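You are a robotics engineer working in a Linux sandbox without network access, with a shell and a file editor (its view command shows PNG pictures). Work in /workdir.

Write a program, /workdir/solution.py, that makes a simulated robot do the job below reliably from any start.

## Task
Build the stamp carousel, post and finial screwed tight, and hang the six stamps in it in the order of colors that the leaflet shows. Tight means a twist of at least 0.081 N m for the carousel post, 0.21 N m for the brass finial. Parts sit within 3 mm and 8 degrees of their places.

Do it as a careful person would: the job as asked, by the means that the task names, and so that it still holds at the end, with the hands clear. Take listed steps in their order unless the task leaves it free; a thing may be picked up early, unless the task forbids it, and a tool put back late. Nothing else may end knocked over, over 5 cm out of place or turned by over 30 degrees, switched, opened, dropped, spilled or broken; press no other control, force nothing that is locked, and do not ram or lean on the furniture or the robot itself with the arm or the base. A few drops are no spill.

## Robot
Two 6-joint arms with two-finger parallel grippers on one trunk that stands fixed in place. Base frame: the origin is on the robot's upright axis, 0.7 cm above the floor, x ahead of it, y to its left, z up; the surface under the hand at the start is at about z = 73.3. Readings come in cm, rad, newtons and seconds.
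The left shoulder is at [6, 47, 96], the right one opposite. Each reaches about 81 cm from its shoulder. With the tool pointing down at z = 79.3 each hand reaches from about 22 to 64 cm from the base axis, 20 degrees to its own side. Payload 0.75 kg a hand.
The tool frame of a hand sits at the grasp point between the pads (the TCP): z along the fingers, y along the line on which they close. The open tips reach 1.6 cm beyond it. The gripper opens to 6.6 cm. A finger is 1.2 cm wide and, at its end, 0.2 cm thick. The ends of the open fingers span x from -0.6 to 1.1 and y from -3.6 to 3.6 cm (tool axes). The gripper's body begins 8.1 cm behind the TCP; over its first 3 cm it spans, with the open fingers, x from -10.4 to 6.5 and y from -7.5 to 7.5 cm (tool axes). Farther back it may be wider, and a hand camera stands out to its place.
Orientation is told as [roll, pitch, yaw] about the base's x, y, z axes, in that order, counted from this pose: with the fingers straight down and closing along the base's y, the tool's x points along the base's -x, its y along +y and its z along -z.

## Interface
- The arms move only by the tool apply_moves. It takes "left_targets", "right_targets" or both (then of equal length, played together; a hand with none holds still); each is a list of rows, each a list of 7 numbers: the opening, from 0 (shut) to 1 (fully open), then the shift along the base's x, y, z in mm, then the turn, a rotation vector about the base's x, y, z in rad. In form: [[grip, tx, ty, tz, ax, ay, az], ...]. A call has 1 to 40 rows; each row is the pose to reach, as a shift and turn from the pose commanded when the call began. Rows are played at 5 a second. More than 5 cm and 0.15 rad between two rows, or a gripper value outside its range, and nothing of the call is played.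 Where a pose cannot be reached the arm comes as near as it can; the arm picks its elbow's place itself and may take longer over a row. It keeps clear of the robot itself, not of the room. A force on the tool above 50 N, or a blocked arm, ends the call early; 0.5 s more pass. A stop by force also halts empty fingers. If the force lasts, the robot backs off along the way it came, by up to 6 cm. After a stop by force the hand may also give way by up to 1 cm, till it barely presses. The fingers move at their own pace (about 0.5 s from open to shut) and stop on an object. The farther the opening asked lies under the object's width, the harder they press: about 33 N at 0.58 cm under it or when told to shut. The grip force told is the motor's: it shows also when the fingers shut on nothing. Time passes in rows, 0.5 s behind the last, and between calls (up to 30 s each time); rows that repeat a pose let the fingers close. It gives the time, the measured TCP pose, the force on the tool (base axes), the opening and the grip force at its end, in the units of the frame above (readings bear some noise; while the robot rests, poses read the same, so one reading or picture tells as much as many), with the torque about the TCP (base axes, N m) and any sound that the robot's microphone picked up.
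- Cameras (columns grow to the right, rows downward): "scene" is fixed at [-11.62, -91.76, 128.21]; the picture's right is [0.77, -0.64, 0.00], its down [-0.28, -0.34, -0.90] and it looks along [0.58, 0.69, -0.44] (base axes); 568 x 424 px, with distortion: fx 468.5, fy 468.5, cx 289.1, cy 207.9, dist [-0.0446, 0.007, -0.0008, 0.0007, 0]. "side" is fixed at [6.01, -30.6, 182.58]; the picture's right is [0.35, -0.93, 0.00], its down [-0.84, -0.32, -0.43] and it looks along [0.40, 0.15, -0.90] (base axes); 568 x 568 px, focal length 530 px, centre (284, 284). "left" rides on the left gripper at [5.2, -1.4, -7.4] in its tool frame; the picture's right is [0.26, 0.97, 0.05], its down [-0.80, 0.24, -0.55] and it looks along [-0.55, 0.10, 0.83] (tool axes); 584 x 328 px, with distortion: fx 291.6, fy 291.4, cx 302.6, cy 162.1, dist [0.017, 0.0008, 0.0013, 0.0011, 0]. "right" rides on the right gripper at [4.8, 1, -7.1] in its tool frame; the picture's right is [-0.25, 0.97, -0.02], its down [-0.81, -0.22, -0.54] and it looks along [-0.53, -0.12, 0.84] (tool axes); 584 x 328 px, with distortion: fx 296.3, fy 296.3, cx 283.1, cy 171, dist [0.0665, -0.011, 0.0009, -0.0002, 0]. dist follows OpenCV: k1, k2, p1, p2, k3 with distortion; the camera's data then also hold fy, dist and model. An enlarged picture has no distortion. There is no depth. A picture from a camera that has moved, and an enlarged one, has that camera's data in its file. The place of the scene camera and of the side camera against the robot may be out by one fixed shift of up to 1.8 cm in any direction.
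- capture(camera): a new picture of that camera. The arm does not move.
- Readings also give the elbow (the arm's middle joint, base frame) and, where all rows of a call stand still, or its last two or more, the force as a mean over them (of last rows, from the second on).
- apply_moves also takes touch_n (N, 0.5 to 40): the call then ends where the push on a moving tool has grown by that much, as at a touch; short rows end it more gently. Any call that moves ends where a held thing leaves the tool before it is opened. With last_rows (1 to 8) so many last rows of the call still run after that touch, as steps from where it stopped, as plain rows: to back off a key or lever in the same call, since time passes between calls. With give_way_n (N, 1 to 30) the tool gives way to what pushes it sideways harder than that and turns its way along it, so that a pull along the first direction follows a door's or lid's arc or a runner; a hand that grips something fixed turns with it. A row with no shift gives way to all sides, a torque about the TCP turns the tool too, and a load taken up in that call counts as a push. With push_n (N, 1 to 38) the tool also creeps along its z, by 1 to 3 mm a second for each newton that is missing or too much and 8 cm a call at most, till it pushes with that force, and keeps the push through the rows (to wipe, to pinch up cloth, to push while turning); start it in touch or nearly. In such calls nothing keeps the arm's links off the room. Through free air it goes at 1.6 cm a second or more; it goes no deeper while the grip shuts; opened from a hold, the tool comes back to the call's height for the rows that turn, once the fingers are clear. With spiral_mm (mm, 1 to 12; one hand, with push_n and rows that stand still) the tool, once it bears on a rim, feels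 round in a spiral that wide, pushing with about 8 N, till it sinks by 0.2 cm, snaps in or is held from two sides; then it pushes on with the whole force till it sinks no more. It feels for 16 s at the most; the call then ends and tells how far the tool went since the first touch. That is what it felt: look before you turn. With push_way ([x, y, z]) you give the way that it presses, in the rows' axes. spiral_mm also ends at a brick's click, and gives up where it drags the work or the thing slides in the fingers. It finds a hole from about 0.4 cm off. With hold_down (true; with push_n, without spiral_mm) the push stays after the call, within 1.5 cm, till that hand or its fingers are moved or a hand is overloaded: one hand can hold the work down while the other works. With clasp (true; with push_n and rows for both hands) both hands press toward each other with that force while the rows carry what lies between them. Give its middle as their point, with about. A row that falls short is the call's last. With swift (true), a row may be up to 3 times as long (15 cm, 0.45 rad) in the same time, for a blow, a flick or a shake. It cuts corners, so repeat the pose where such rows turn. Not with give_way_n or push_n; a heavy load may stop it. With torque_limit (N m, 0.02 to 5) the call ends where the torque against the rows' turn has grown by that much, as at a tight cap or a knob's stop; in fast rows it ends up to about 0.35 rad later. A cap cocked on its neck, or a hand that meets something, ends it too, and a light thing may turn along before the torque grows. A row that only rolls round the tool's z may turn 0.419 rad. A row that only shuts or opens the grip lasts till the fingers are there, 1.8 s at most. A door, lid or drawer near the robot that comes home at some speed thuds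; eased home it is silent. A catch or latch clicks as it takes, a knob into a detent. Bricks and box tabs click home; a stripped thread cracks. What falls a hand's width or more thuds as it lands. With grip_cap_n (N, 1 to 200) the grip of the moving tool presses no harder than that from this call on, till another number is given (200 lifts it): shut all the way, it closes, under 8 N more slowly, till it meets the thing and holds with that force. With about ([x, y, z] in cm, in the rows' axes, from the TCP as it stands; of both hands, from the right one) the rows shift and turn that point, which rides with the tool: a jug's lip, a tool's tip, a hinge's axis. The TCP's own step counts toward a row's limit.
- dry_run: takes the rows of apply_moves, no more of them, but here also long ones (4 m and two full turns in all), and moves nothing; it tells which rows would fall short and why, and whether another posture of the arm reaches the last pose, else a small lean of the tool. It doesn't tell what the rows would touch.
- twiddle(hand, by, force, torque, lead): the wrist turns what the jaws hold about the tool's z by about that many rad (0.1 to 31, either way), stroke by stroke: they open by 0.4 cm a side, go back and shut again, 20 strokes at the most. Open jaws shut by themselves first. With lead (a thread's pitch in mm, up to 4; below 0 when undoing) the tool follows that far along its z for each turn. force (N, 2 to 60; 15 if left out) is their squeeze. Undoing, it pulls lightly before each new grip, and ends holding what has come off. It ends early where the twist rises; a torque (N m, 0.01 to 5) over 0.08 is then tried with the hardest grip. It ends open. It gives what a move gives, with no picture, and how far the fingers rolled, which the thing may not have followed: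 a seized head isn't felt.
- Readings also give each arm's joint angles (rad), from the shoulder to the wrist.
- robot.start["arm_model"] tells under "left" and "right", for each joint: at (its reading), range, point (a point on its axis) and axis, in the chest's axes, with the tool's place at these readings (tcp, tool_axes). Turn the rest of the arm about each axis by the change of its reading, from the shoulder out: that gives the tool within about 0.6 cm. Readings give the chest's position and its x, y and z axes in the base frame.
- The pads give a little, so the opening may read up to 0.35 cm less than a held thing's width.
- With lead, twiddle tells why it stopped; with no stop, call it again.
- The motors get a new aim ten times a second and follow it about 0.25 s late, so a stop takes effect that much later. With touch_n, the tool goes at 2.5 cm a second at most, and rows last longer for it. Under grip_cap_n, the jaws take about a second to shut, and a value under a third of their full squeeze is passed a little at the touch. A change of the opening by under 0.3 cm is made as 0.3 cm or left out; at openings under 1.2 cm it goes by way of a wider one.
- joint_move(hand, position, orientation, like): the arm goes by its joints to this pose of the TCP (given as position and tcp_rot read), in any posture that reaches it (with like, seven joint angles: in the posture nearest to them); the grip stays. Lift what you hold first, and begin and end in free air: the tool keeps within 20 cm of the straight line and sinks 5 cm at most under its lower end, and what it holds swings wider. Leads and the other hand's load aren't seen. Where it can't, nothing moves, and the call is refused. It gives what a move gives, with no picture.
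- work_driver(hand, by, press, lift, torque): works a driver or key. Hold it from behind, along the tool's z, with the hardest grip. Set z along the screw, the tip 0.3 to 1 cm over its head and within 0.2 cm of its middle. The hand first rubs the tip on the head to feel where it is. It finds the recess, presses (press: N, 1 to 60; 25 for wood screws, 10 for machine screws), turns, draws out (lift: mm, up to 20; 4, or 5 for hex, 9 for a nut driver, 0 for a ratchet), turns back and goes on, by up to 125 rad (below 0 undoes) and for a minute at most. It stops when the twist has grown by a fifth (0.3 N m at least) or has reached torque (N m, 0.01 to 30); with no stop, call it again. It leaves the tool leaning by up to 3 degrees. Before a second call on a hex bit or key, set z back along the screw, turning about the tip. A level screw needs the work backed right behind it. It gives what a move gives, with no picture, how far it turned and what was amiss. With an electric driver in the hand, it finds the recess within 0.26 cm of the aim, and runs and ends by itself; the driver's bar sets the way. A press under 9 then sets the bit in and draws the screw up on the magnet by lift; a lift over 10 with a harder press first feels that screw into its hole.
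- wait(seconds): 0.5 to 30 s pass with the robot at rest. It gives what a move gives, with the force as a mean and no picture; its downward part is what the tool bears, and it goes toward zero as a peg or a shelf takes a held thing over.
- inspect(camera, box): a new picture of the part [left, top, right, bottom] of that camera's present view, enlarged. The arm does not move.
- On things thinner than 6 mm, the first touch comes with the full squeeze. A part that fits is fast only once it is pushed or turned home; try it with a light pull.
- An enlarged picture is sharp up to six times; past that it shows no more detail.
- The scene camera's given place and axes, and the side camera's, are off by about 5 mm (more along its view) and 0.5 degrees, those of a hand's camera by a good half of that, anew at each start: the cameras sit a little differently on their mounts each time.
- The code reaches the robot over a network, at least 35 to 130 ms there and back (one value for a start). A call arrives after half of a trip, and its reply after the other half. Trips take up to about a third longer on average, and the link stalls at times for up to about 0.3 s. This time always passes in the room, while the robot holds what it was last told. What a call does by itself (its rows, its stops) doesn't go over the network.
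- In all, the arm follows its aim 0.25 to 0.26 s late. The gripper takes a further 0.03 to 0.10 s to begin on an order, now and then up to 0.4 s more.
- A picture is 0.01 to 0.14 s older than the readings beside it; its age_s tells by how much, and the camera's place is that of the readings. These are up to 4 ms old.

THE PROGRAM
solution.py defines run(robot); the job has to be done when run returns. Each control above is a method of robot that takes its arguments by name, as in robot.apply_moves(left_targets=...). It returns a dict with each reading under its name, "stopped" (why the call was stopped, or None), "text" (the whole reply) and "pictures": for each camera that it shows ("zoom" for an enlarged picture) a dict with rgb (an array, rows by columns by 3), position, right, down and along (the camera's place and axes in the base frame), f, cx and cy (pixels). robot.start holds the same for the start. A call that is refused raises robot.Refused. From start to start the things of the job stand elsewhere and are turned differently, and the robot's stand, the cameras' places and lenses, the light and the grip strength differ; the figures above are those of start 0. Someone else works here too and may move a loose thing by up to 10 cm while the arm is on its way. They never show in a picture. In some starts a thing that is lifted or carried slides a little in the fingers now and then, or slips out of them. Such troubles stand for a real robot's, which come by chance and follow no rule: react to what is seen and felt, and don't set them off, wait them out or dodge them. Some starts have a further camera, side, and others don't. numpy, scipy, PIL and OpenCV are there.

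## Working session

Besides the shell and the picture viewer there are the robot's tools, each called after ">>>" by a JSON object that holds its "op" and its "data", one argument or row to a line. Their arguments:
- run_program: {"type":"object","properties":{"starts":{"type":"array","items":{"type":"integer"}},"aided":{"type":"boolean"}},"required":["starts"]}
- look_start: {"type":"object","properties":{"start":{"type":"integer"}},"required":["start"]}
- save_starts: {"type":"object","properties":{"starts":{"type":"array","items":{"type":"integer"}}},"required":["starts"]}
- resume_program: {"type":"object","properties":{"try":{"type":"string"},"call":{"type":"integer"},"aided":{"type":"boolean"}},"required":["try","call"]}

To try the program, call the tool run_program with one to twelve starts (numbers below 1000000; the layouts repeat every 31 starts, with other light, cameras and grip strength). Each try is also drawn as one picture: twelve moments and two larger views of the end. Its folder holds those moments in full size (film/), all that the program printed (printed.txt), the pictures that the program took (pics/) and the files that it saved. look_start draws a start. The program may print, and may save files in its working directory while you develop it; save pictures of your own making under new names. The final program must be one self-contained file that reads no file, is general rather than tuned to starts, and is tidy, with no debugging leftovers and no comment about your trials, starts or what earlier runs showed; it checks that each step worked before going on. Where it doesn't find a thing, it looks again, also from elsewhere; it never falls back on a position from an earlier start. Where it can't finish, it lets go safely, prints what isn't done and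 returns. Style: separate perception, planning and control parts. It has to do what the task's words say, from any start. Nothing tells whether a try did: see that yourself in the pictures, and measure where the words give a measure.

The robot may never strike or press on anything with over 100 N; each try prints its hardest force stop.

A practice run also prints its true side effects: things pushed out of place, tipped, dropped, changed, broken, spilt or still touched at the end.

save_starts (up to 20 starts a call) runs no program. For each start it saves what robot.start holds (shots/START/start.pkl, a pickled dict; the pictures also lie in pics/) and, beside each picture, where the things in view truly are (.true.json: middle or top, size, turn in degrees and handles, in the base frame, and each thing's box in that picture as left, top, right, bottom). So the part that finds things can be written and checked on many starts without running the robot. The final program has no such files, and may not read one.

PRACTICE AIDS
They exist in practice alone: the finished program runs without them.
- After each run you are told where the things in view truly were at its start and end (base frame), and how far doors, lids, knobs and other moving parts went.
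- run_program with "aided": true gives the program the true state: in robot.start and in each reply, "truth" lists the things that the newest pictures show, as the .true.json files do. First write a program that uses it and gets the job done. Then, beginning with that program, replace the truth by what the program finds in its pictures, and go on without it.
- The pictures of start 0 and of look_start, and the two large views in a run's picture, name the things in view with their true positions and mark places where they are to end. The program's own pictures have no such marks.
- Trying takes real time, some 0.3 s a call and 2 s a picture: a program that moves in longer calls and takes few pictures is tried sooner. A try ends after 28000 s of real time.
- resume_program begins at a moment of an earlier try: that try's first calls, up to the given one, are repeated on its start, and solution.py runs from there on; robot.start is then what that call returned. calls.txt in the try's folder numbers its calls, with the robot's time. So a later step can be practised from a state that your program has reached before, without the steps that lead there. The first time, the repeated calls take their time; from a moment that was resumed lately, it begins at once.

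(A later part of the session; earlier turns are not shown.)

```bash
cd /workdir/dev; ls -la . src; cat build.sh; cat src/00_head.py src/10_geom.py src/15_shapes.py
```

```text
.:
total 160
drwxr-xr-x 3 agent agent  4096 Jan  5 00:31 .
drwxr-xr-x 9 agent agent  4096 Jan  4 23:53 ..
-rw-r--r-- 1 agent agent 45453 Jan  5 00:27 _sol.py
-rw-r--r-- 1 agent agent  2630 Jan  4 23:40 base0.py
-rwxr-xr-x 1 agent agent   185 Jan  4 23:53 build.sh
-rw-r--r-- 1 agent agent  1719 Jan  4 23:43 fitk.py
-rw-r--r-- 1 agent agent  1614 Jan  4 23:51 fitk2.py
-rw-r--r-- 1 agent agent  1898 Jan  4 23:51 fric.py
-rw-r--r-- 1 agent agent  2117 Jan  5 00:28 h_log.py
-rw-r--r-- 1 agent agent  2994 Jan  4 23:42 leafpose.py
-rw-r--r-- 1 agent agent   811 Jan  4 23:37 mont.py
-rw-r--r-- 1 agent agent  1111 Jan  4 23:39 s2.py
drwxr-xr-x 2 agent agent  4096 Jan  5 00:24 src
-rw-r--r-- 1 agent agent   780 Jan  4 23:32 summ.py
-rw-r--r-- 1 agent agent   923 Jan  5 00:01 t1.py
-rw-r--r-- 1 agent agent  1137 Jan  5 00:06 t2.py
-rw-r--r-- 1 agent agent  1784 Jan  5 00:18 t3.py
-rw-r--r-- 1 agent agent   819 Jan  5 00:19 t4.py
-rw-r--r-- 1 agent agent   838 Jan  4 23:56 t_cal.py
-rw-r--r-- 1 agent agent   230 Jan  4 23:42 tmpl.py
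-rw-r--r-- 1 agent agent  1894 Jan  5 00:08 util.py
-rw-r--r-- 1 agent agent   320 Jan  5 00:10 vw.py
-rw-r--r-- 1 agent agent  1721 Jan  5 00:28 x1.py
-rw-r--r-- 1 agent agent  1358 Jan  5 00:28 x2.py
-rw-r--r-- 1 agent agent  2304 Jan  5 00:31 x3.py
-rw-r--r-- 1 agent agent  3793 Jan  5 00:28 x_common.py
-rw-r--r-- 1 agent agent  3607 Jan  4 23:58 x_geo.py
-rw-r--r-- 1 agent agent  1656 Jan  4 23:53 x_settle.py
-rw-r--r-- 1 agent agent   122 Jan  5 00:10 xm.sh

src:
total 68
drwxr-xr-x 2 agent agent  4096 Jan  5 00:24 .
drwxr-xr-x 3 agent agent  4096 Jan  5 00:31 ..
-rw-r--r-- 1 agent agent   712 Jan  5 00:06 00_head.py
-rw-r--r-- 1 agent agent  6812 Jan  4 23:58 10_geom.py
-rw-r--r-- 1 agent agent  7206 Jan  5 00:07 15_shapes.py
-rw-r--r-- 1 agent agent 10304 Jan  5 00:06 20_views.py
-rw-r--r-- 1 agent agent  7563 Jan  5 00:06 25_fit.py
-rw-r--r-- 1 agent agent  4207 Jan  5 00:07 40_plan.py
-rw-r--r-- 1 agent agent  8649 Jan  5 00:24 50_arm.py
#!/bin/bash
# usage: build.sh [extra files appended]
cd /workdir/dev; cat src/*.py "$@" > /workdir/solution.py; python3 -m py_compile /workdir/solution.py && wc -l /workdir/solution.py
"""Builds the stamp carousel and hangs the six stamps in the leaflet's order of colours.

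The file has five parts: geometry, perception, planning, control and the job itself.
Lengths are in cm, angles in rad, poses are 4 x 4 matrices in the base frame.
"""
import functools
import itertools

import cv2
import numpy as np
from scipy.optimize import least_squares, linear_sum_assignment
from scipy.spatial import ConvexHull
from scipy.spatial.transform import Rotation

SIDES = ("left", "right")
OUTWARD = {"left": 1.0, "right": -1.0}
COLOURS = ("red", "yellow", "green", "blue", "white", "black")
UP = np.array([0.0, 0.0, 1.0])
FULL_OPENING = 6.6


class Trouble(Exception):
    """A step did not work out."""


# ======================================================================================
# Geometry
# ======================================================================================

def norm(vector):
    return np.linalg.norm(vector, axis=-1)


def unit(vector):
    vector = np.asarray(vector, float)
    return vector / np.maximum(norm(vector), 1e-12)[..., None]


def wrap(angle, period=2 * np.pi):
    return (angle + period / 2) % period - period / 2


def heading(angle):
    """The level unit vector at this azimuth."""
    return np.array([np.cos(angle), np.sin(angle), 0.0])


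def azimuth(vector):
    return np.arctan2(vector[1], vector[0])


def rotation(vector):
    return cv2.Rodrigues(np.asarray(vector, float))[0]


def rotation_vector(matrix):
    return Rotation.from_matrix(matrix[..., :3, :3]).as_rotvec()


def make_pose(position=(0, 0, 0), axes=np.eye(3)):
    pose = np.eye(4)
    pose[:3, :3] = axes[:3, :3]
    pose[:3, 3] = position
    return pose


def inverse(pose):
    return make_pose(-pose[:3, 3] @ pose[:3, :3], pose[:3, :3].T)


def place(pose, points):
    """Points of the pose's own frame, in the frame that the pose is given in."""
    return np.asarray(points, float) @ pose[:3, :3].T + pose[:3, 3]


def shifted(pose, shift):
    return make_pose(pose[:3, 3] + shift, pose)


def turned(pose, vector, about=None):
    """The pose after a turn by a rotation vector about a point (its own origin if none)."""
    about = pose[:3, 3] if about is None else about
    turn = rotation(vector)
    return make_pose(about + turn @ (pose[:3, 3] - about), turn @ pose[:3, :3])


def turn_onto(direction, goal):
    """The rotation vector of the least turn that lays one direction on another."""
    cross = np.cross(direction, goal)
    return unit(cross) * np.arctan2(norm(cross), np.dot(direction, goal))


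def lean(pose, direction=UP):
    """The angle between a pose's z axis and a direction."""
    return np.arccos(np.clip(pose[:3, 2] @ direction, -1, 1))


def upright(position, yaw=0.0):
    return make_pose(position, rotation(UP * yaw))


def tool_axes(yaw, tilt=0.0, roll=0.0):
    """Tool axes: fingers down, then raised by tilt toward the azimuth yaw, then rolled about themselves."""
    return rotation(UP * yaw) @ rotation([0, np.pi - tilt, 0]) @ rotation(UP * roll)


def between(start, goal, shares):
    """Poses on the straight way from start to goal."""
    shares = np.asarray(shares, float)[:, None]
    poses = np.tile(np.eye(4), (len(shares), 1, 1))
    turn = rotation_vector(goal[:3, :3] @ start[:3, :3].T)
    poses[:, :3, :3] = Rotation.from_rotvec(shares * turn).as_matrix() @ start[:3, :3]
    poses[:, :3, 3] = start[:3, 3] + shares * (goal[:3, 3] - start[:3, 3])
    return poses


def axis_turns(axis, angles):
    """Rotation matrices about the y (1) or z (2) axis for an array of angles."""
    angles = np.asarray(angles, float)
    i, j = (axis + 1) % 3, (axis + 2) % 3
    matrices = np.zeros(angles.shape + (3, 3))
    matrices[..., axis, axis] = 1
    matrices[..., i, i] = matrices[..., j, j] = np.cos(angles)
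    matrices[..., j, i] = np.sin(angles)
    matrices[..., i, j] = -matrices[..., j, i]
    return matrices


class Kinematics:
    """One arm: waist, shoulder, elbow and a roll-pitch-roll wrist. Works on arrays of postures, too."""

    JOINTS = [0, 1, 3, 4, 5, 6]

    def __init__(self, model, chest):
        points = np.array(model["point"]) + chest
        self.limits = np.array(model["range"])[self.JOINTS]
        self.mirror = np.sign(model["axis"][0][2])
        self.shoulder = points[1]
        upper = points[3] - points[1]
        self.upper_arm = norm(upper)
        self.crook = np.arctan2(upper @ heading(self.mirror * model["at"][0]), upper[2]) - model["at"][1]
        self.forearm = norm(points[5] - points[3])
        self.hand = norm(np.array(model["tcp"]) + chest - points[5])

    def _forearm_axes(self, q):
        return axis_turns(2, self.mirror * q[..., 0]) @ axis_turns(1, q[..., 1] + q[..., 2])

    def elbow_and_wrist(self, q):
        upper = axis_turns(2, self.mirror * q[..., 0]) @ axis_turns(1, q[..., 1] + self.crook)
        elbow = self.shoulder + self.upper_arm * upper[..., 2]
        return elbow, elbow + self.forearm * self._forearm_axes(q)[..., 2]

    def forward(self, q):
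        q = np.asarray(q, float)
        pose = np.zeros(q.shape[:-1] + (4, 4))
        pose[..., :3, :3] = (self._forearm_axes(q) @ axis_turns(2, self.mirror * q[..., 3])
                             @ axis_turns(1, q[..., 4]) @ axis_turns(2, self.mirror * q[..., 5]))
        pose[..., :3, 3] = self.elbow_and_wrist(q)[1] + self.hand * pose[..., :3, 2]
        pose[..., 3, 3] = 1
        return pose

    def solve(self, pose, near=np.zeros(6)):
        """Joint angles for a tool pose, elbow up, with the forearm's roll nearest to that of `near`."""
        wrist = pose[..., :3, 3] - self.hand * pose[..., :3, 2] - self.shoulder
        a, b, reach = self.upper_arm, self.forearm, norm(wrist)
        bend = np.arccos(np.clip((reach ** 2 - a * a - b * b) / (2 * a * b), -1, 1))
        q = np.zeros(pose.shape[:-2] + (6,))
        q[..., 0] = self.mirror * np.arctan2(wrist[..., 1], wrist[..., 0])
        q[..., 1] = np.arccos(wrist[..., 2] / reach) - np.arctan2(b * np.sin(bend), a + b * np.cos(bend)) - self.crook
        q[..., 2] = bend + self.crook
        rest = np.swapaxes(self._forearm_axes(q), -1, -2) @ pose[..., :3, :3]
        q[..., 3] = self.mirror * np.arctan2(rest[..., 1, 2], rest[..., 0, 2])
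        q[..., 4] = np.arccos(np.clip(rest[..., 2, 2], -1, 1))
        q[..., 5] = self.mirror * np.arctan2(rest[..., 2, 1], -rest[..., 2, 0])
        flipped = wrap(q * [1, 1, 1, 1, -1, 1] + [0, 0, 0, np.pi, 0, np.pi])
        return np.where((abs(flipped[..., 3] - near[3]) < abs(q[..., 3] - near[3]))[..., None], flipped, q)

    def follow(self, poses, start):
        """Postures along a chain of poses, each the nearest to the one before."""
        postures = [start]
        for pose in poses:
            postures.append(self.solve(pose, postures[-1]))
        return np.array(postures[1:])

    def slack(self, q):
        """How far a posture is from the joints' ends and from a stretched arm; negative if it is no good."""
        room = np.minimum(q - self.limits[:, 0], self.limits[:, 1] - q).min(axis=-1)
        return np.minimum(room - 0.12, q[..., 2] - self.crook - 0.42)

    def jacobian(self, q, point):
        """Shift of a point of the tool's frame, and turn of the tool, for a small turn of each joint."""
        here, moved = self.forward(q), self.forward(q + 1e-5 * np.eye(6))
        shift = moved[:, :3, :3] @ point + moved[:, :3, 3] - place(here, point)
        return np.hstack([shift, rotation_vector(moved[:, :3, :3] @ here[:3, :3].T)]).T / 1e-5


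# ======================================================================================
# Geometry: the shapes of the parts and of the hand
# ======================================================================================

class Solid:
    """A union of convex pieces, each given by its corners."""

    def __init__(self, pieces):
        planes = [np.unique(ConvexHull(piece).equations.round(4), axis=0) for piece in pieces]
        self.corners = np.vstack(pieces)
        self.planes = np.vstack(planes)
        self.firsts = np.cumsum([0] + [len(own) for own in planes[:-1]])

    def _heights(self, points):
        return points @ self.planes[:, :3].T + self.planes[:, 3]

    def distance(self, points):
        """A lower bound of each point's distance from the solid; negative inside."""
        return np.maximum.reduceat(self._heights(points), self.firsts, axis=-1).min(axis=-1)

    def hides(self, eye, points, margin):
        """Whether the solid, grown by the margin, lies between the eye and each point."""
        here, there = self._heights(points) - margin, self._heights(eye) - margin
        crossing = here / np.where(here == there, 1.0, here - there)
        enters = np.where(here > 0, np.where(there < 0, crossing, 2.0), 0.0)
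        leaves = np.where((here <= 0) & (there > 0), crossing, 1.0)
        return (np.maximum.reduceat(enters, self.firsts, axis=-1)
                < np.minimum.reduceat(leaves, self.firsts, axis=-1)).any(axis=-1)


def box(xs, ys, zs):
    return np.array(list(itertools.product(xs, ys, zs)), float)


@functools.lru_cache(maxsize=None)
def hand_solid(opening):
    """The gripper in its tool frame."""
    sections = [(1.62, -0.15, 0.9, 0.0, 0.2), (-3.1, -2.2, 2.05, 0.5, 2.6),
                (-4.5, -2.85, 2.95, 0.65, 2.85), (-7.2, -2.1, 2.1, 0.8, 2.85)]
    fingers = [np.vstack([box((x0, x1), side * (opening / 2 + np.array([y0, y1])), [z])
                          for z, x0, x1, y0, y1 in run])
               for side in (-1, 1) for run in (sections[:2], sections[1:])]
    return Solid(fingers + [box((-1.9, 1.9), (-7.6, 7.6), (-9.7, -7.2)), box((-4, 2.5), (-3, 3), (-22, -8.4)),
                            box((-10.8, -4), (-2.5, 2.5), (-13.8, -9.4))])


HAND_CAMERA = Solid([box((2, 6.7), (-2.6, 2.6), (-9.4, -6.8))])


def circle(count):
    angles = np.arange(count) * 2 * np.pi / count
    return np.column_stack([np.cos(angles), np.sin(angles)])


def loft(outline, profile):
    """Rings of points: an outline, scaled and raised by each (factor, height) of the profile."""
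    return np.array([[(factor * x, factor * y, z) for x, y in outline] for factor, z in profile])


def lathe(*profile):
    return loft(circle(72 if max(radius for radius, _ in profile) > 3 else 36), profile)


def slab(length, width, low, high):
    return loft(np.array([(1, 1), (-1, 1), (-1, -1), (1, -1)]) * [length / 2, width / 2], [(1, low), (1, high)])


class Shape:
    """A part at its usual size, about its z axis with its underside at z = 0."""

    def __init__(self, *lofts):
        edges = []
        for rings in lofts:
            onward = np.roll(rings, -1, axis=1)
            walls = unit(np.cross((onward - rings)[:-1], np.diff(rings, axis=0)))
            cap = np.tile(UP, (1, rings.shape[1], 1))
            faces = np.vstack([-cap, walls, cap])
            edges += [np.stack([rings, onward, faces[:-1], faces[1:]], axis=2),
                      np.stack([rings[:-1], rings[1:], np.roll(walls, 1, axis=1), walls], axis=2)]
        self.starts, self.ends, *self.faces = np.vstack([own.reshape(-1, 4, 3) for own in edges]).swapaxes(0, 1)
        self.sharp = np.sum(self.faces[0] * self.faces[1], axis=1) < 0.5
        coarse = [rings[:, ::3 if rings.shape[1] > 4 else 1] for rings in lofts if len(rings) > 1]
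        self.solid = Solid([rings.reshape(-1, 3) for rings in coarse])
        self.height = self.starts[:, 2].max()
        self.radius = norm(self.starts[:, :2]).max()
        dense = np.vstack([self.starts + share * (self.ends - self.starts) for share in np.linspace(0, 1, 16)])
        self.skin = dense[np.unique(np.round(dense / 0.7), axis=0, return_index=True)[1]]

    def edges_seen(self, eye):
        """The starts and ends of the edges that face the eye, and which of them are on the outline."""
        one, other = (np.sum((eye - self.starts) * faces, axis=1) > 0 for faces in self.faces)
        seen = (one != other) | (one & self.sharp)
        return self.starts[seen], self.ends[seen], (one != other)[seen]


SEAT_RADIUS, DISC_RADIUS, PLATE_TOP, HUB_TOP = 5.2, 6.8, 0.4, 1.6
BOSS_TOP, POST_SHOULDER, KNOB_UNDERSIDE = 2.3, 10.5, 4.3


def disc_outline():
    half = [(SEAT_RADIUS + 0.76 * np.cos(a), 0.76 * np.sin(a)) for a in np.radians([167, 141, 115, 89, 52])]
    half += [(6.2, 0.6)] + [DISC_RADIUS * heading(a)[:2] for a in np.radians([8, 14, 20, 27])]
    sector = np.vstack([np.array(half[::-1]) * [1, -1], half])
    return np.vstack([sector @ rotation(UP * k * np.pi / 3)[:2, :2].T for k in range(6)])


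SHAPES = {
    "foot": Shape(lathe((6.25, 0), (6.2, 0.75), (5.0, 1.3), (1.5, 1.6)), lathe((1.38, 1.6), (1.2, BOSS_TOP)),
                  lathe((0.4, BOSS_TOP), (0.4, 2.9), (0.29, 3.1))),
    "post": Shape(lathe((0.9, 0), (0.9, POST_SHOULDER - 0.08), (0.82, POST_SHOULDER)),
                  lathe((0.4, POST_SHOULDER), (0.4, 12.6), (0.29, 12.8)), lathe((0.42, 0))),
    "disc": Shape(loft(disc_outline(), [(1, 0), (1, PLATE_TOP)]), lathe((1.3, PLATE_TOP), (1.3, HUB_TOP)),
                  lathe((0.43, HUB_TOP)), lathe((0.43, 0))),
    "finial": Shape(lathe((0.9, 0), (0.9, 0.3)), lathe((1.38, 0.3), (1.38, 1.45), (1.12, 1.75), (0.2, 2.0)),
                    lathe((0.42, 0))),
    "stamp": Shape(slab(4.2, 1.8, 0, 0.3), slab(4.36, 1.96, 0.32, 1.68), slab(3.9, 2.0, 0.45, 1.55),
                   lathe((0.8, 1.7), (0.5, 2.2)), lathe((0.5, 2.2), (0.5, KNOB_UNDERSIDE)),
                   lathe((1.1, KNOB_UNDERSIDE), (1.25, 4.6), (1.25, 5.75), (0.97, 6.4), (0.48, 6.7))),
}


class Thing:
    """A part of the job; its pose is None while it is not known."""

    def __init__(self, name, scale=1.0, pose=None):
        self.name, self.scale, self.pose = name, scale, pose
        self.kind = "stamp" if name in COLOURS else name
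        self.shape = SHAPES[self.kind]

    def __str__(self):
        return f"the {self.name} stamp" if self.kind == "stamp" else f"the {self.name}"

    def at(self, pose):
        return Thing(self.name, self.scale, pose)

    def points(self, own):
        return place(self.pose, np.asarray(own) * self.scale)

    def own(self, points):
        return place(inverse(self.pose), points) / self.scale

    def level(self, height):
        """The point of its axis at this height of the shape."""
        return self.points(UP * height)

    @property
    def middle(self):
        return self.level(self.shape.height / 2)

    @property
    def skin(self):
        return self.points(self.shape.skin)

    @property
    def reach(self):
        return self.scale * np.hypot(self.shape.radius, self.shape.height / 2)

    def hides(self, eye, points, margin):
        return self.shape.solid.hides(self.own(eye), self.own(points), margin)
```

```bash
cd /workdir/dev; cat src/20_views.py src/25_fit.py
```

```text
# ======================================================================================
# Perception: pictures and self-calibration
# ======================================================================================

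class ArmErrors:
    """What separates an arm's readings from the truth: the joints' zeros and the camera's seat."""

    SPREAD = np.r_[np.radians([0.4, 0.4, 0.4, 2.0, 1.5, 4.0]), 0.2, 0.2, 0.5, np.radians([0.25, 0.25, 0.25])]

    def __init__(self, kinematics):
        self.kinematics = kinematics
        self.values = np.zeros(12)

    @property
    def joints(self):
        return self.values[:6]

    @property
    def seat(self):
        return make_pose(self.values[6:9], rotation(self.values[9:]))


class View:
    """A picture of a hand's camera, freed of distortion, with the pose that it was taken from."""

    TONES = (20 * np.sqrt(np.arange(256) + 12.0)).astype(np.float32)

    def __init__(self, picture, errors, motors, mount, opening):
        self.focal = np.array([picture["f"], picture.get("fy", picture["f"])])
        self.centre = np.array([picture["cx"], picture["cy"]]) - 0.5
        self.size = np.array(picture["rgb"].shape[1::-1])
        matrix = np.array([[self.focal[0], 0, self.centre[0]], [0, self.focal[1], self.centre[1]], [0, 0, 1]])
        source = cv2.initUndistortRectifyMap(matrix, np.array(picture.get("dist", np.zeros(5)), float), None,
                                             matrix, tuple(self.size), cv2.CV_32FC2)[0]
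        self.rgb = cv2.remap(np.asarray(picture["rgb"], np.uint8), source, None, cv2.INTER_CUBIC,
                             borderMode=cv2.BORDER_REPLICATE)
        self.errors, self.motors, self.mount, self.opening = errors, motors, mount, opening
        self.given = inverse(errors.kinematics.forward(motors)) @ stated_pose(picture)
        self.update()

    def update(self):
        """Works the camera's and the tool's true poses out from the arm's errors as now known."""
        camera = self.errors.kinematics.forward(self.motors + self.errors.joints) @ self.given
        self.tool = camera @ inverse(self.mount)
        self.pose = camera @ self.errors.seat
        self.eye = self.pose[:3, 3]

    def project(self, points):
        local = (points - self.eye) @ self.pose[:3, :3]
        return local[..., :2] / np.maximum(local[..., 2:], 0.2) * self.focal + self.centre

    def rays(self, pixels):
        flat = (pixels - self.centre) / self.focal
        return unit(flat @ self.pose[:3, :2].T + self.pose[:3, 2])

    def on_plane(self, pixels, point, normal=UP):
        rays = self.rays(pixels)
        return self.eye + rays * ((point - self.eye) @ normal / (rays @ normal))[..., None]

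    def shows(self, point, margin=0.0):
        """Whether a point is inside the picture's frame, by a margin in cm."""
        depth, pixel = (point - self.eye) @ self.pose[:3, 2], self.project(point)
        return depth > 2 and min(*pixel, *(self.size - pixel)) > margin * self.focal[0] / depth

    def softened(self, pixels):
        """The picture with its dark tones spread out, blurred to suit steps of so many pixels."""
        return cv2.GaussianBlur(cv2.LUT(self.rgb, self.TONES), (0, 0), max(0.7, 0.5 * pixels))


def stated_pose(picture):
    axes = np.column_stack([picture["right"], picture["down"], picture["along"]])
    return make_pose(picture["position"], Rotation.from_matrix(axes).as_matrix())


def sample(image, pixels, how=cv2.INTER_LINEAR):
    """Image values at an array of pixel positions; zero outside."""
    grid = np.asarray(pixels, np.float32)
    values = cv2.remap(image, grid.reshape(grid.shape[0], -1, 2), None, how)
    return values.reshape(grid.shape[:-1] + image.shape[2:])


def peak_offset(before, peak, after):
    """Where a parabola through three neighbouring values has its top."""
    return np.clip(0.5 * (before - after) / np.minimum(before - 2 * peak + after, -1e-9), -0.5, 0.5)


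class Sheet:
    """A plane with a pixel grid on it, seen from the front: x to the right, y upward, z toward the viewer."""

    def __init__(self, point, normal, size, pixels_per_cm):
        right = unit(np.cross(UP, normal))
        self.pose = make_pose(point, np.column_stack([right, np.cross(unit(normal), right), unit(normal)]))
        self.density = pixels_per_cm
        self.size = (np.array(size) * pixels_per_cm).astype(int)

    def points(self, pixels):
        flat = (np.asarray(pixels) - self.size / 2) / self.density * [1, -1]
        return flat @ self.pose[:3, :2].T + self.pose[:3, 3]

    def grid(self):
        return self.points(np.dstack(np.meshgrid(np.arange(self.size[0]), np.arange(self.size[1]))))


class Calibration:
    """Finds both arms' errors, and the leaflet's plane, from many pictures of the leaflet's print."""

    def __init__(self, views, errors):
        self.views, self.errors = views, errors
        self.grey = [cv2.cvtColor(view.rgb, cv2.COLOR_RGB2GRAY) for view in views]
        self.point = self.normal = self.marks = None
        self.misfit = np.inf

    def solve(self):
        tracks = self._matched_features()
        self._first_plane(*tracks)
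        self._adjust(*tracks, noise=5.0)
        self._adjust(*tracks, noise=0.6)
        for _ in range(2):
            self._adjust(*self._matched_patches(), noise=0.3)
        return self

    def _matched_features(self):
        """Tracks (view, track number, pixel) of features that two pictures show on one plane."""
        sift, matcher = cv2.SIFT_create(600), cv2.BFMatcher()
        features = [sift.detectAndCompute(grey, None) for grey in self.grey]
        rows = []
        for i, j in itertools.combinations(range(len(self.views)), 2):
            if min(len(features[i][0]), len(features[j][0])) < 20:
                continue
            pairs = matcher.knnMatch(features[i][1], features[j][1], 2)
            matches = [best for best, second in pairs if best.distance < 0.75 * second.distance]
            if len(matches) < 20:
                continue
            here = np.array([features[i][0][match.queryIdx].pt for match in matches])
            there = np.array([features[j][0][match.trainIdx].pt for match in matches])
            good = np.flatnonzero(cv2.findHomography(here, there, cv2.RANSAC, 1.5)[1])
            if len(good) >= 18:
                for k in good[::len(good) // 16]:
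                    rows += [(i, len(rows) // 2, *here[k]), (j, len(rows) // 2, *there[k])]
        if len(rows) < 300:
            raise Trouble("the leaflet is not in the pictures")
        rows = np.array(rows)
        return rows[:, 0].astype(int), rows[:, 1].astype(int), rows[:, 2:]

    def _first_plane(self, view_numbers, _, pixels):
        eyes = np.array([self.views[i].eye for i in view_numbers])
        rays = np.array([self.views[i].rays(pixel) for i, pixel in zip(view_numbers, pixels)])
        cross = np.cross(rays[::2], rays[1::2])
        wide = norm(cross) >= np.median(norm(cross))
        depth = np.sum(np.cross(eyes[1::2] - eyes[::2], rays[1::2]) * cross, axis=1)[wide] / norm(cross[wide]) ** 2
        self.point = np.median(eyes[::2][wide] + depth[:, None] * rays[::2][wide], axis=0)
        self.normal = unit(eyes.mean(axis=0) - self.point)

    def _matched_patches(self):
        """Finer tracks: the pictures are laid on the plane and patches of their median are sought in each."""
        sheet = Sheet(self.point, self.normal, (56, 42), 10)
        grid = sheet.grid()
        flats = [sample(grey, view.project(grid)) for grey, view in zip(self.grey, self.views)]
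        model = np.percentile(flats, 60, axis=0).astype(np.uint8)
        rows = []
        for track, (x, y) in enumerate(cv2.goodFeaturesToTrack(model, 200, 0.04, 9, blockSize=5)[:, 0].astype(int)):
            if min(x, y, *(sheet.size - [x, y])) < 14:
                continue
            for i, flat in enumerate(flats):
                match = cv2.matchTemplate(flat[y - 12:y + 13, x - 12:x + 13], model[y - 8:y + 9, x - 8:x + 9],
                                          cv2.TM_CCOEFF_NORMED)
                _, best, _, (u, v) = cv2.minMaxLoc(match)
                if best > 0.9 and 0 < u < 8 and 0 < v < 8:
                    spot = (x + u - 4 + peak_offset(*match[v, u - 1:u + 2]),
                            y + v - 4 + peak_offset(*match[v - 1:v + 2, u]))
                    rows.append((i, track, *self.views[i].project(sheet.points(spot))))
        if len(rows) < 300:
            raise Trouble("the pictures of the leaflet do not agree")
        rows = np.array(rows)
        return rows[:, 0].astype(int), np.unique(rows[:, 1], return_inverse=True)[1], rows[:, 2:]

    def _adjust(self, view_numbers, tracks, pixels, noise):
        """Bundle adjustment: all rays of a track are to meet the plane in one point."""
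        frame = Sheet(self.point, self.normal, (1, 1), 1).pose
        members = [view_numbers == i for i in range(len(self.views))]
        spread = np.r_[np.tile(ArmErrors.SPREAD, len(self.errors)), 1.0, 1.0, 20.0]

        def misfits(values):
            for errors, own in zip(self.errors, values[:-3].reshape(-1, 12)):
                errors.values = own
            self.normal = unit(frame[:3, :3] @ [values[-3], values[-2], 1.0])
            self.point = place(frame, [0, 0, values[-1]])
            hits, off = np.empty((len(tracks), 3)), np.empty((len(tracks), 2))
            for view, own in zip(self.views, members):
                view.update()
                hits[own] = view.on_plane(pixels[own], self.point, self.normal)
            self.marks = np.column_stack([np.bincount(tracks, x) for x in hits.T]) / np.bincount(tracks)[:, None]
            for view, own in zip(self.views, members):
                off[own] = view.project(self.marks[tracks[own]]) - pixels[own]
            self.misfit = np.median(norm(off))
            off = off.ravel() / noise
            return np.r_[0.4 * np.sign(off) * np.sqrt(np.log1p(off ** 2)), values / spread]

        first = np.r_[np.concatenate([errors.values for errors in self.errors]), 0.0, 0.0, 0.0]
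        misfits(least_squares(misfits, first, method="lm", x_scale=spread, max_nfev=450, ftol=1e-4).x)
        self.point = np.median(self.marks, axis=0) + 0.0
        self.point -= self.normal * ((self.point - self.marks[0]) @ self.normal)


# ======================================================================================
# Perception: fitting a shape to the edges in pictures
# ======================================================================================

def in_sight(view, points, others):
    """Which points the picture shows, clear of its border, the fingers and other things."""
    pixels = view.project(points)
    clear = ((pixels > 4) & (pixels < view.size - 5)).all(axis=1)
    to_tool = inverse(view.tool)
    clear &= ~hand_solid(round(view.opening, 1)).hides(place(to_tool, view.eye), place(to_tool, points), 0.12)
    for other in others:
        if norm(np.cross(unit(points - view.eye), other.middle - view.eye)).min() < other.reach + 0.5:
            clear &= ~other.hides(view.eye, points, 0.08)
    return clear


class EdgeProbes:
    """Short lines across a thing's expected edges in one picture, and the edges that they meet."""

    HALF = 22

    def __init__(self, view, thing, others, count):
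        starts, ends, outline = thing.shape.edges_seen(thing.own(view.eye))
        starts, ends = thing.points(starts), thing.points(ends)
        spans = view.project(ends) - view.project(starts)
        way = np.r_[0, np.cumsum(np.minimum(norm(spans), 600))]
        stations = np.interp((np.arange(count) + 0.5) / count * way[-1], way, np.arange(len(way)))
        edge = stations.astype(int)
        points = starts[edge] + (stations - edge)[:, None] * (ends - starts)[edge]
        bare = ~thing.hides(view.eye, points, -0.04)
        keep = bare & in_sight(view, points, others)
        self.share = keep.sum() / max(bare.sum(), 1)
        self.view, self.points, self.outline = view, points[keep], outline[edge[keep]]
        self.along = unit(spans[edge[keep]])
        self.across = self.along[:, ::-1] * [1, -1]
        self.pixels = view.project(self.points)
        self.density = view.focal[0] / norm(thing.middle - view.eye)
        slopes = np.column_stack([np.sum((view.project(self.points + 0.01 * axis) - self.pixels) * self.across, axis=1)
                                  for axis in np.eye(3)]) / 0.01
        lever = self.points - thing.pose[:3, 3]
        self.jacobian = np.column_stack([slopes, np.cross(lever, slopes), np.sum(lever * slopes, axis=1)])
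        self.step = self.strength = self.fine = None

    def feel(self, reach):
        """Looks for edges up to `reach` pixels to either side."""
        self.step = max(reach / self.HALF, 0.7)
        offsets = np.arange(-self.HALF - 2, self.HALF + 3) * self.step
        lines = self.pixels[:, None] + offsets[:, None] * self.across[:, None]
        image = self.view.softened(self.step)
        sideways = max(self.step, 1.5) * self.along[:, None]
        before, middle, after = (sample(image, lines + k * sideways) for k in (-1, 0, 1))
        mean = (before + middle + after) / 3
        rise = norm(mean[:, 2:] - mean[:, :-2])
        slant = norm(after - before)[:, 2:-2] * self.step / max(self.step, 1.5)
        low, top, high = rise[:, :-2], rise[:, 1:-1], rise[:, 2:]
        contrast = np.maximum(top - 1.5 * slant, 0) * (top > low) * (top >= high)
        self.strength = (contrast ** 2 / (contrast ** 2 + 7.0 ** 2)
                         * (0.6 + 0.4 * top / np.maximum(top.max(axis=1, keepdims=True), 1e-6))).astype(np.float32)
        self.fine = (np.arange(-self.HALF, self.HALF + 1) + peak_offset(low, top, high)) * self.step


class Fit:
    """A thing's pose (and size) fitted to pictures.

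    `spread` tells how far the guess may be out: three shifts and three turns in `axes`, and the size.
    `quality` is the share of the outline in sight that lies on edges, `seen` how many whole outlines are in sight.
    """

    VIEW_ERROR = 0.05

    def __init__(self, guess, views, spread, others=(), axes=np.eye(3), count=160):
        self.thing, self.views, self.others, self.count = guess.at(guess.pose), views, others, count
        self.basis = np.eye(7)
        self.basis[:3, :3] = self.basis[3:6, 3:6] = axes[:3, :3]
        self.basis *= spread
        self.moved = np.zeros(7)
        self.quality = self.seen = 0.0
        self.qualities = {}

    def solve(self, shares=(1.0, 0.4, 0.12, 0.04)):
        dice = np.random.default_rng(0)
        for share in shares:
            probes = [EdgeProbes(view, self.thing, self.others, self.count) for view in self.views
                      if view.shows(self.thing.middle, -self.thing.reach)]
            probes = [own for own in probes if len(own.points) >= 8]
            if not probes:
                self.quality = self.seen = 0.0
                break
            self._improve(probes, share, dice)
        return self

    def _improve(self, probes, share, dice):
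        blocks = []
        for k, own in enumerate(probes):
            block = np.zeros((len(own.points), 7 + 2 * len(probes)))
            block[:, :7] = own.jacobian @ self.basis
            block[:, 7 + 2 * k:9 + 2 * k] = own.across * own.density * self.VIEW_ERROR * (len(probes) > 1)
            own.feel(2.2 * share * np.percentile(norm(block[:, :7]), 80) + 0.1 * own.density)
            blocks.append(block)
        jacobian = np.vstack(blocks)
        strength, fine = np.vstack([own.strength for own in probes]), np.vstack([own.fine for own in probes])
        steps = np.concatenate([np.full(len(own.points), own.step) for own in probes])
        blur = np.concatenate([np.full(len(own.points), max(0.7 * own.step, 0.015 * own.density)) for own in probes])
        outline = np.concatenate([own.outline for own in probes])
        weights = np.where(outline, 0.25, 0.12)
        prior = np.r_[self.moved, np.zeros(2 * len(probes))]
        change = np.zeros(len(prior))
        change[:7] = self._search(jacobian[:, :7] / steps[:, None], strength * weights[:, None], share, dice)
        for width in (3.0, 2.4, 1.9, 1.5, 1.2, 1.0):
            off = fine - (jacobian @ change)[:, None]
            pull = strength * np.exp(-0.5 * (off / (width * blur[:, None])) ** 2)
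            trust = weights / (pull.sum(axis=1) + 0.15) / (width * blur) ** 2
            change += np.linalg.solve((jacobian.T * trust * pull.sum(axis=1)) @ jacobian + np.eye(len(prior)),
                                      jacobian.T @ (trust * np.sum(pull * off, axis=1)) - prior - change)
        hits = np.max(strength * (abs(off) < 2 * blur[:, None]), axis=1)
        self.quality = np.sum(hits * outline) / max(outline.sum(), 1)
        self.seen = sum(own.share for own in probes)
        self.moved += change[:7]
        step = self.basis @ change[:7]
        self.thing.pose = shifted(turned(self.thing.pose, step[3:6]), step[:3])
        self.thing.scale *= 1 + step[6]

    def _search(self, jacobian, strength, share, dice):
        """The change that lays most probes on edges, by ever narrower random search."""
        best, rows = np.zeros((1, 7)), np.arange(len(strength)) * strength.shape[1]
        for size, width in ((1.0, 2.5), (0.4, 1.6), (0.15, 1.1)):
            gain = np.minimum(cv2.GaussianBlur(strength, (13, 1), width) * 2.5 * width, strength.max(axis=1)[:, None])
            gain[:, [0, -1]] = 0
            tries = np.vstack([best, best[dice.integers(len(best), size=300)] + dice.normal(0, size * share, (300, 7))])
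            columns = np.clip(tries @ jacobian.T + EdgeProbes.HALF + 0.5, 0, 2 * EdgeProbes.HALF).astype(int)
            scores = 2 * gain.ravel()[rows + columns].sum(axis=1) - 0.5 * np.sum((tries + self.moved) ** 2, axis=1)
            best = tries[np.argsort(-scores)[:6]]
        return best[0]
```

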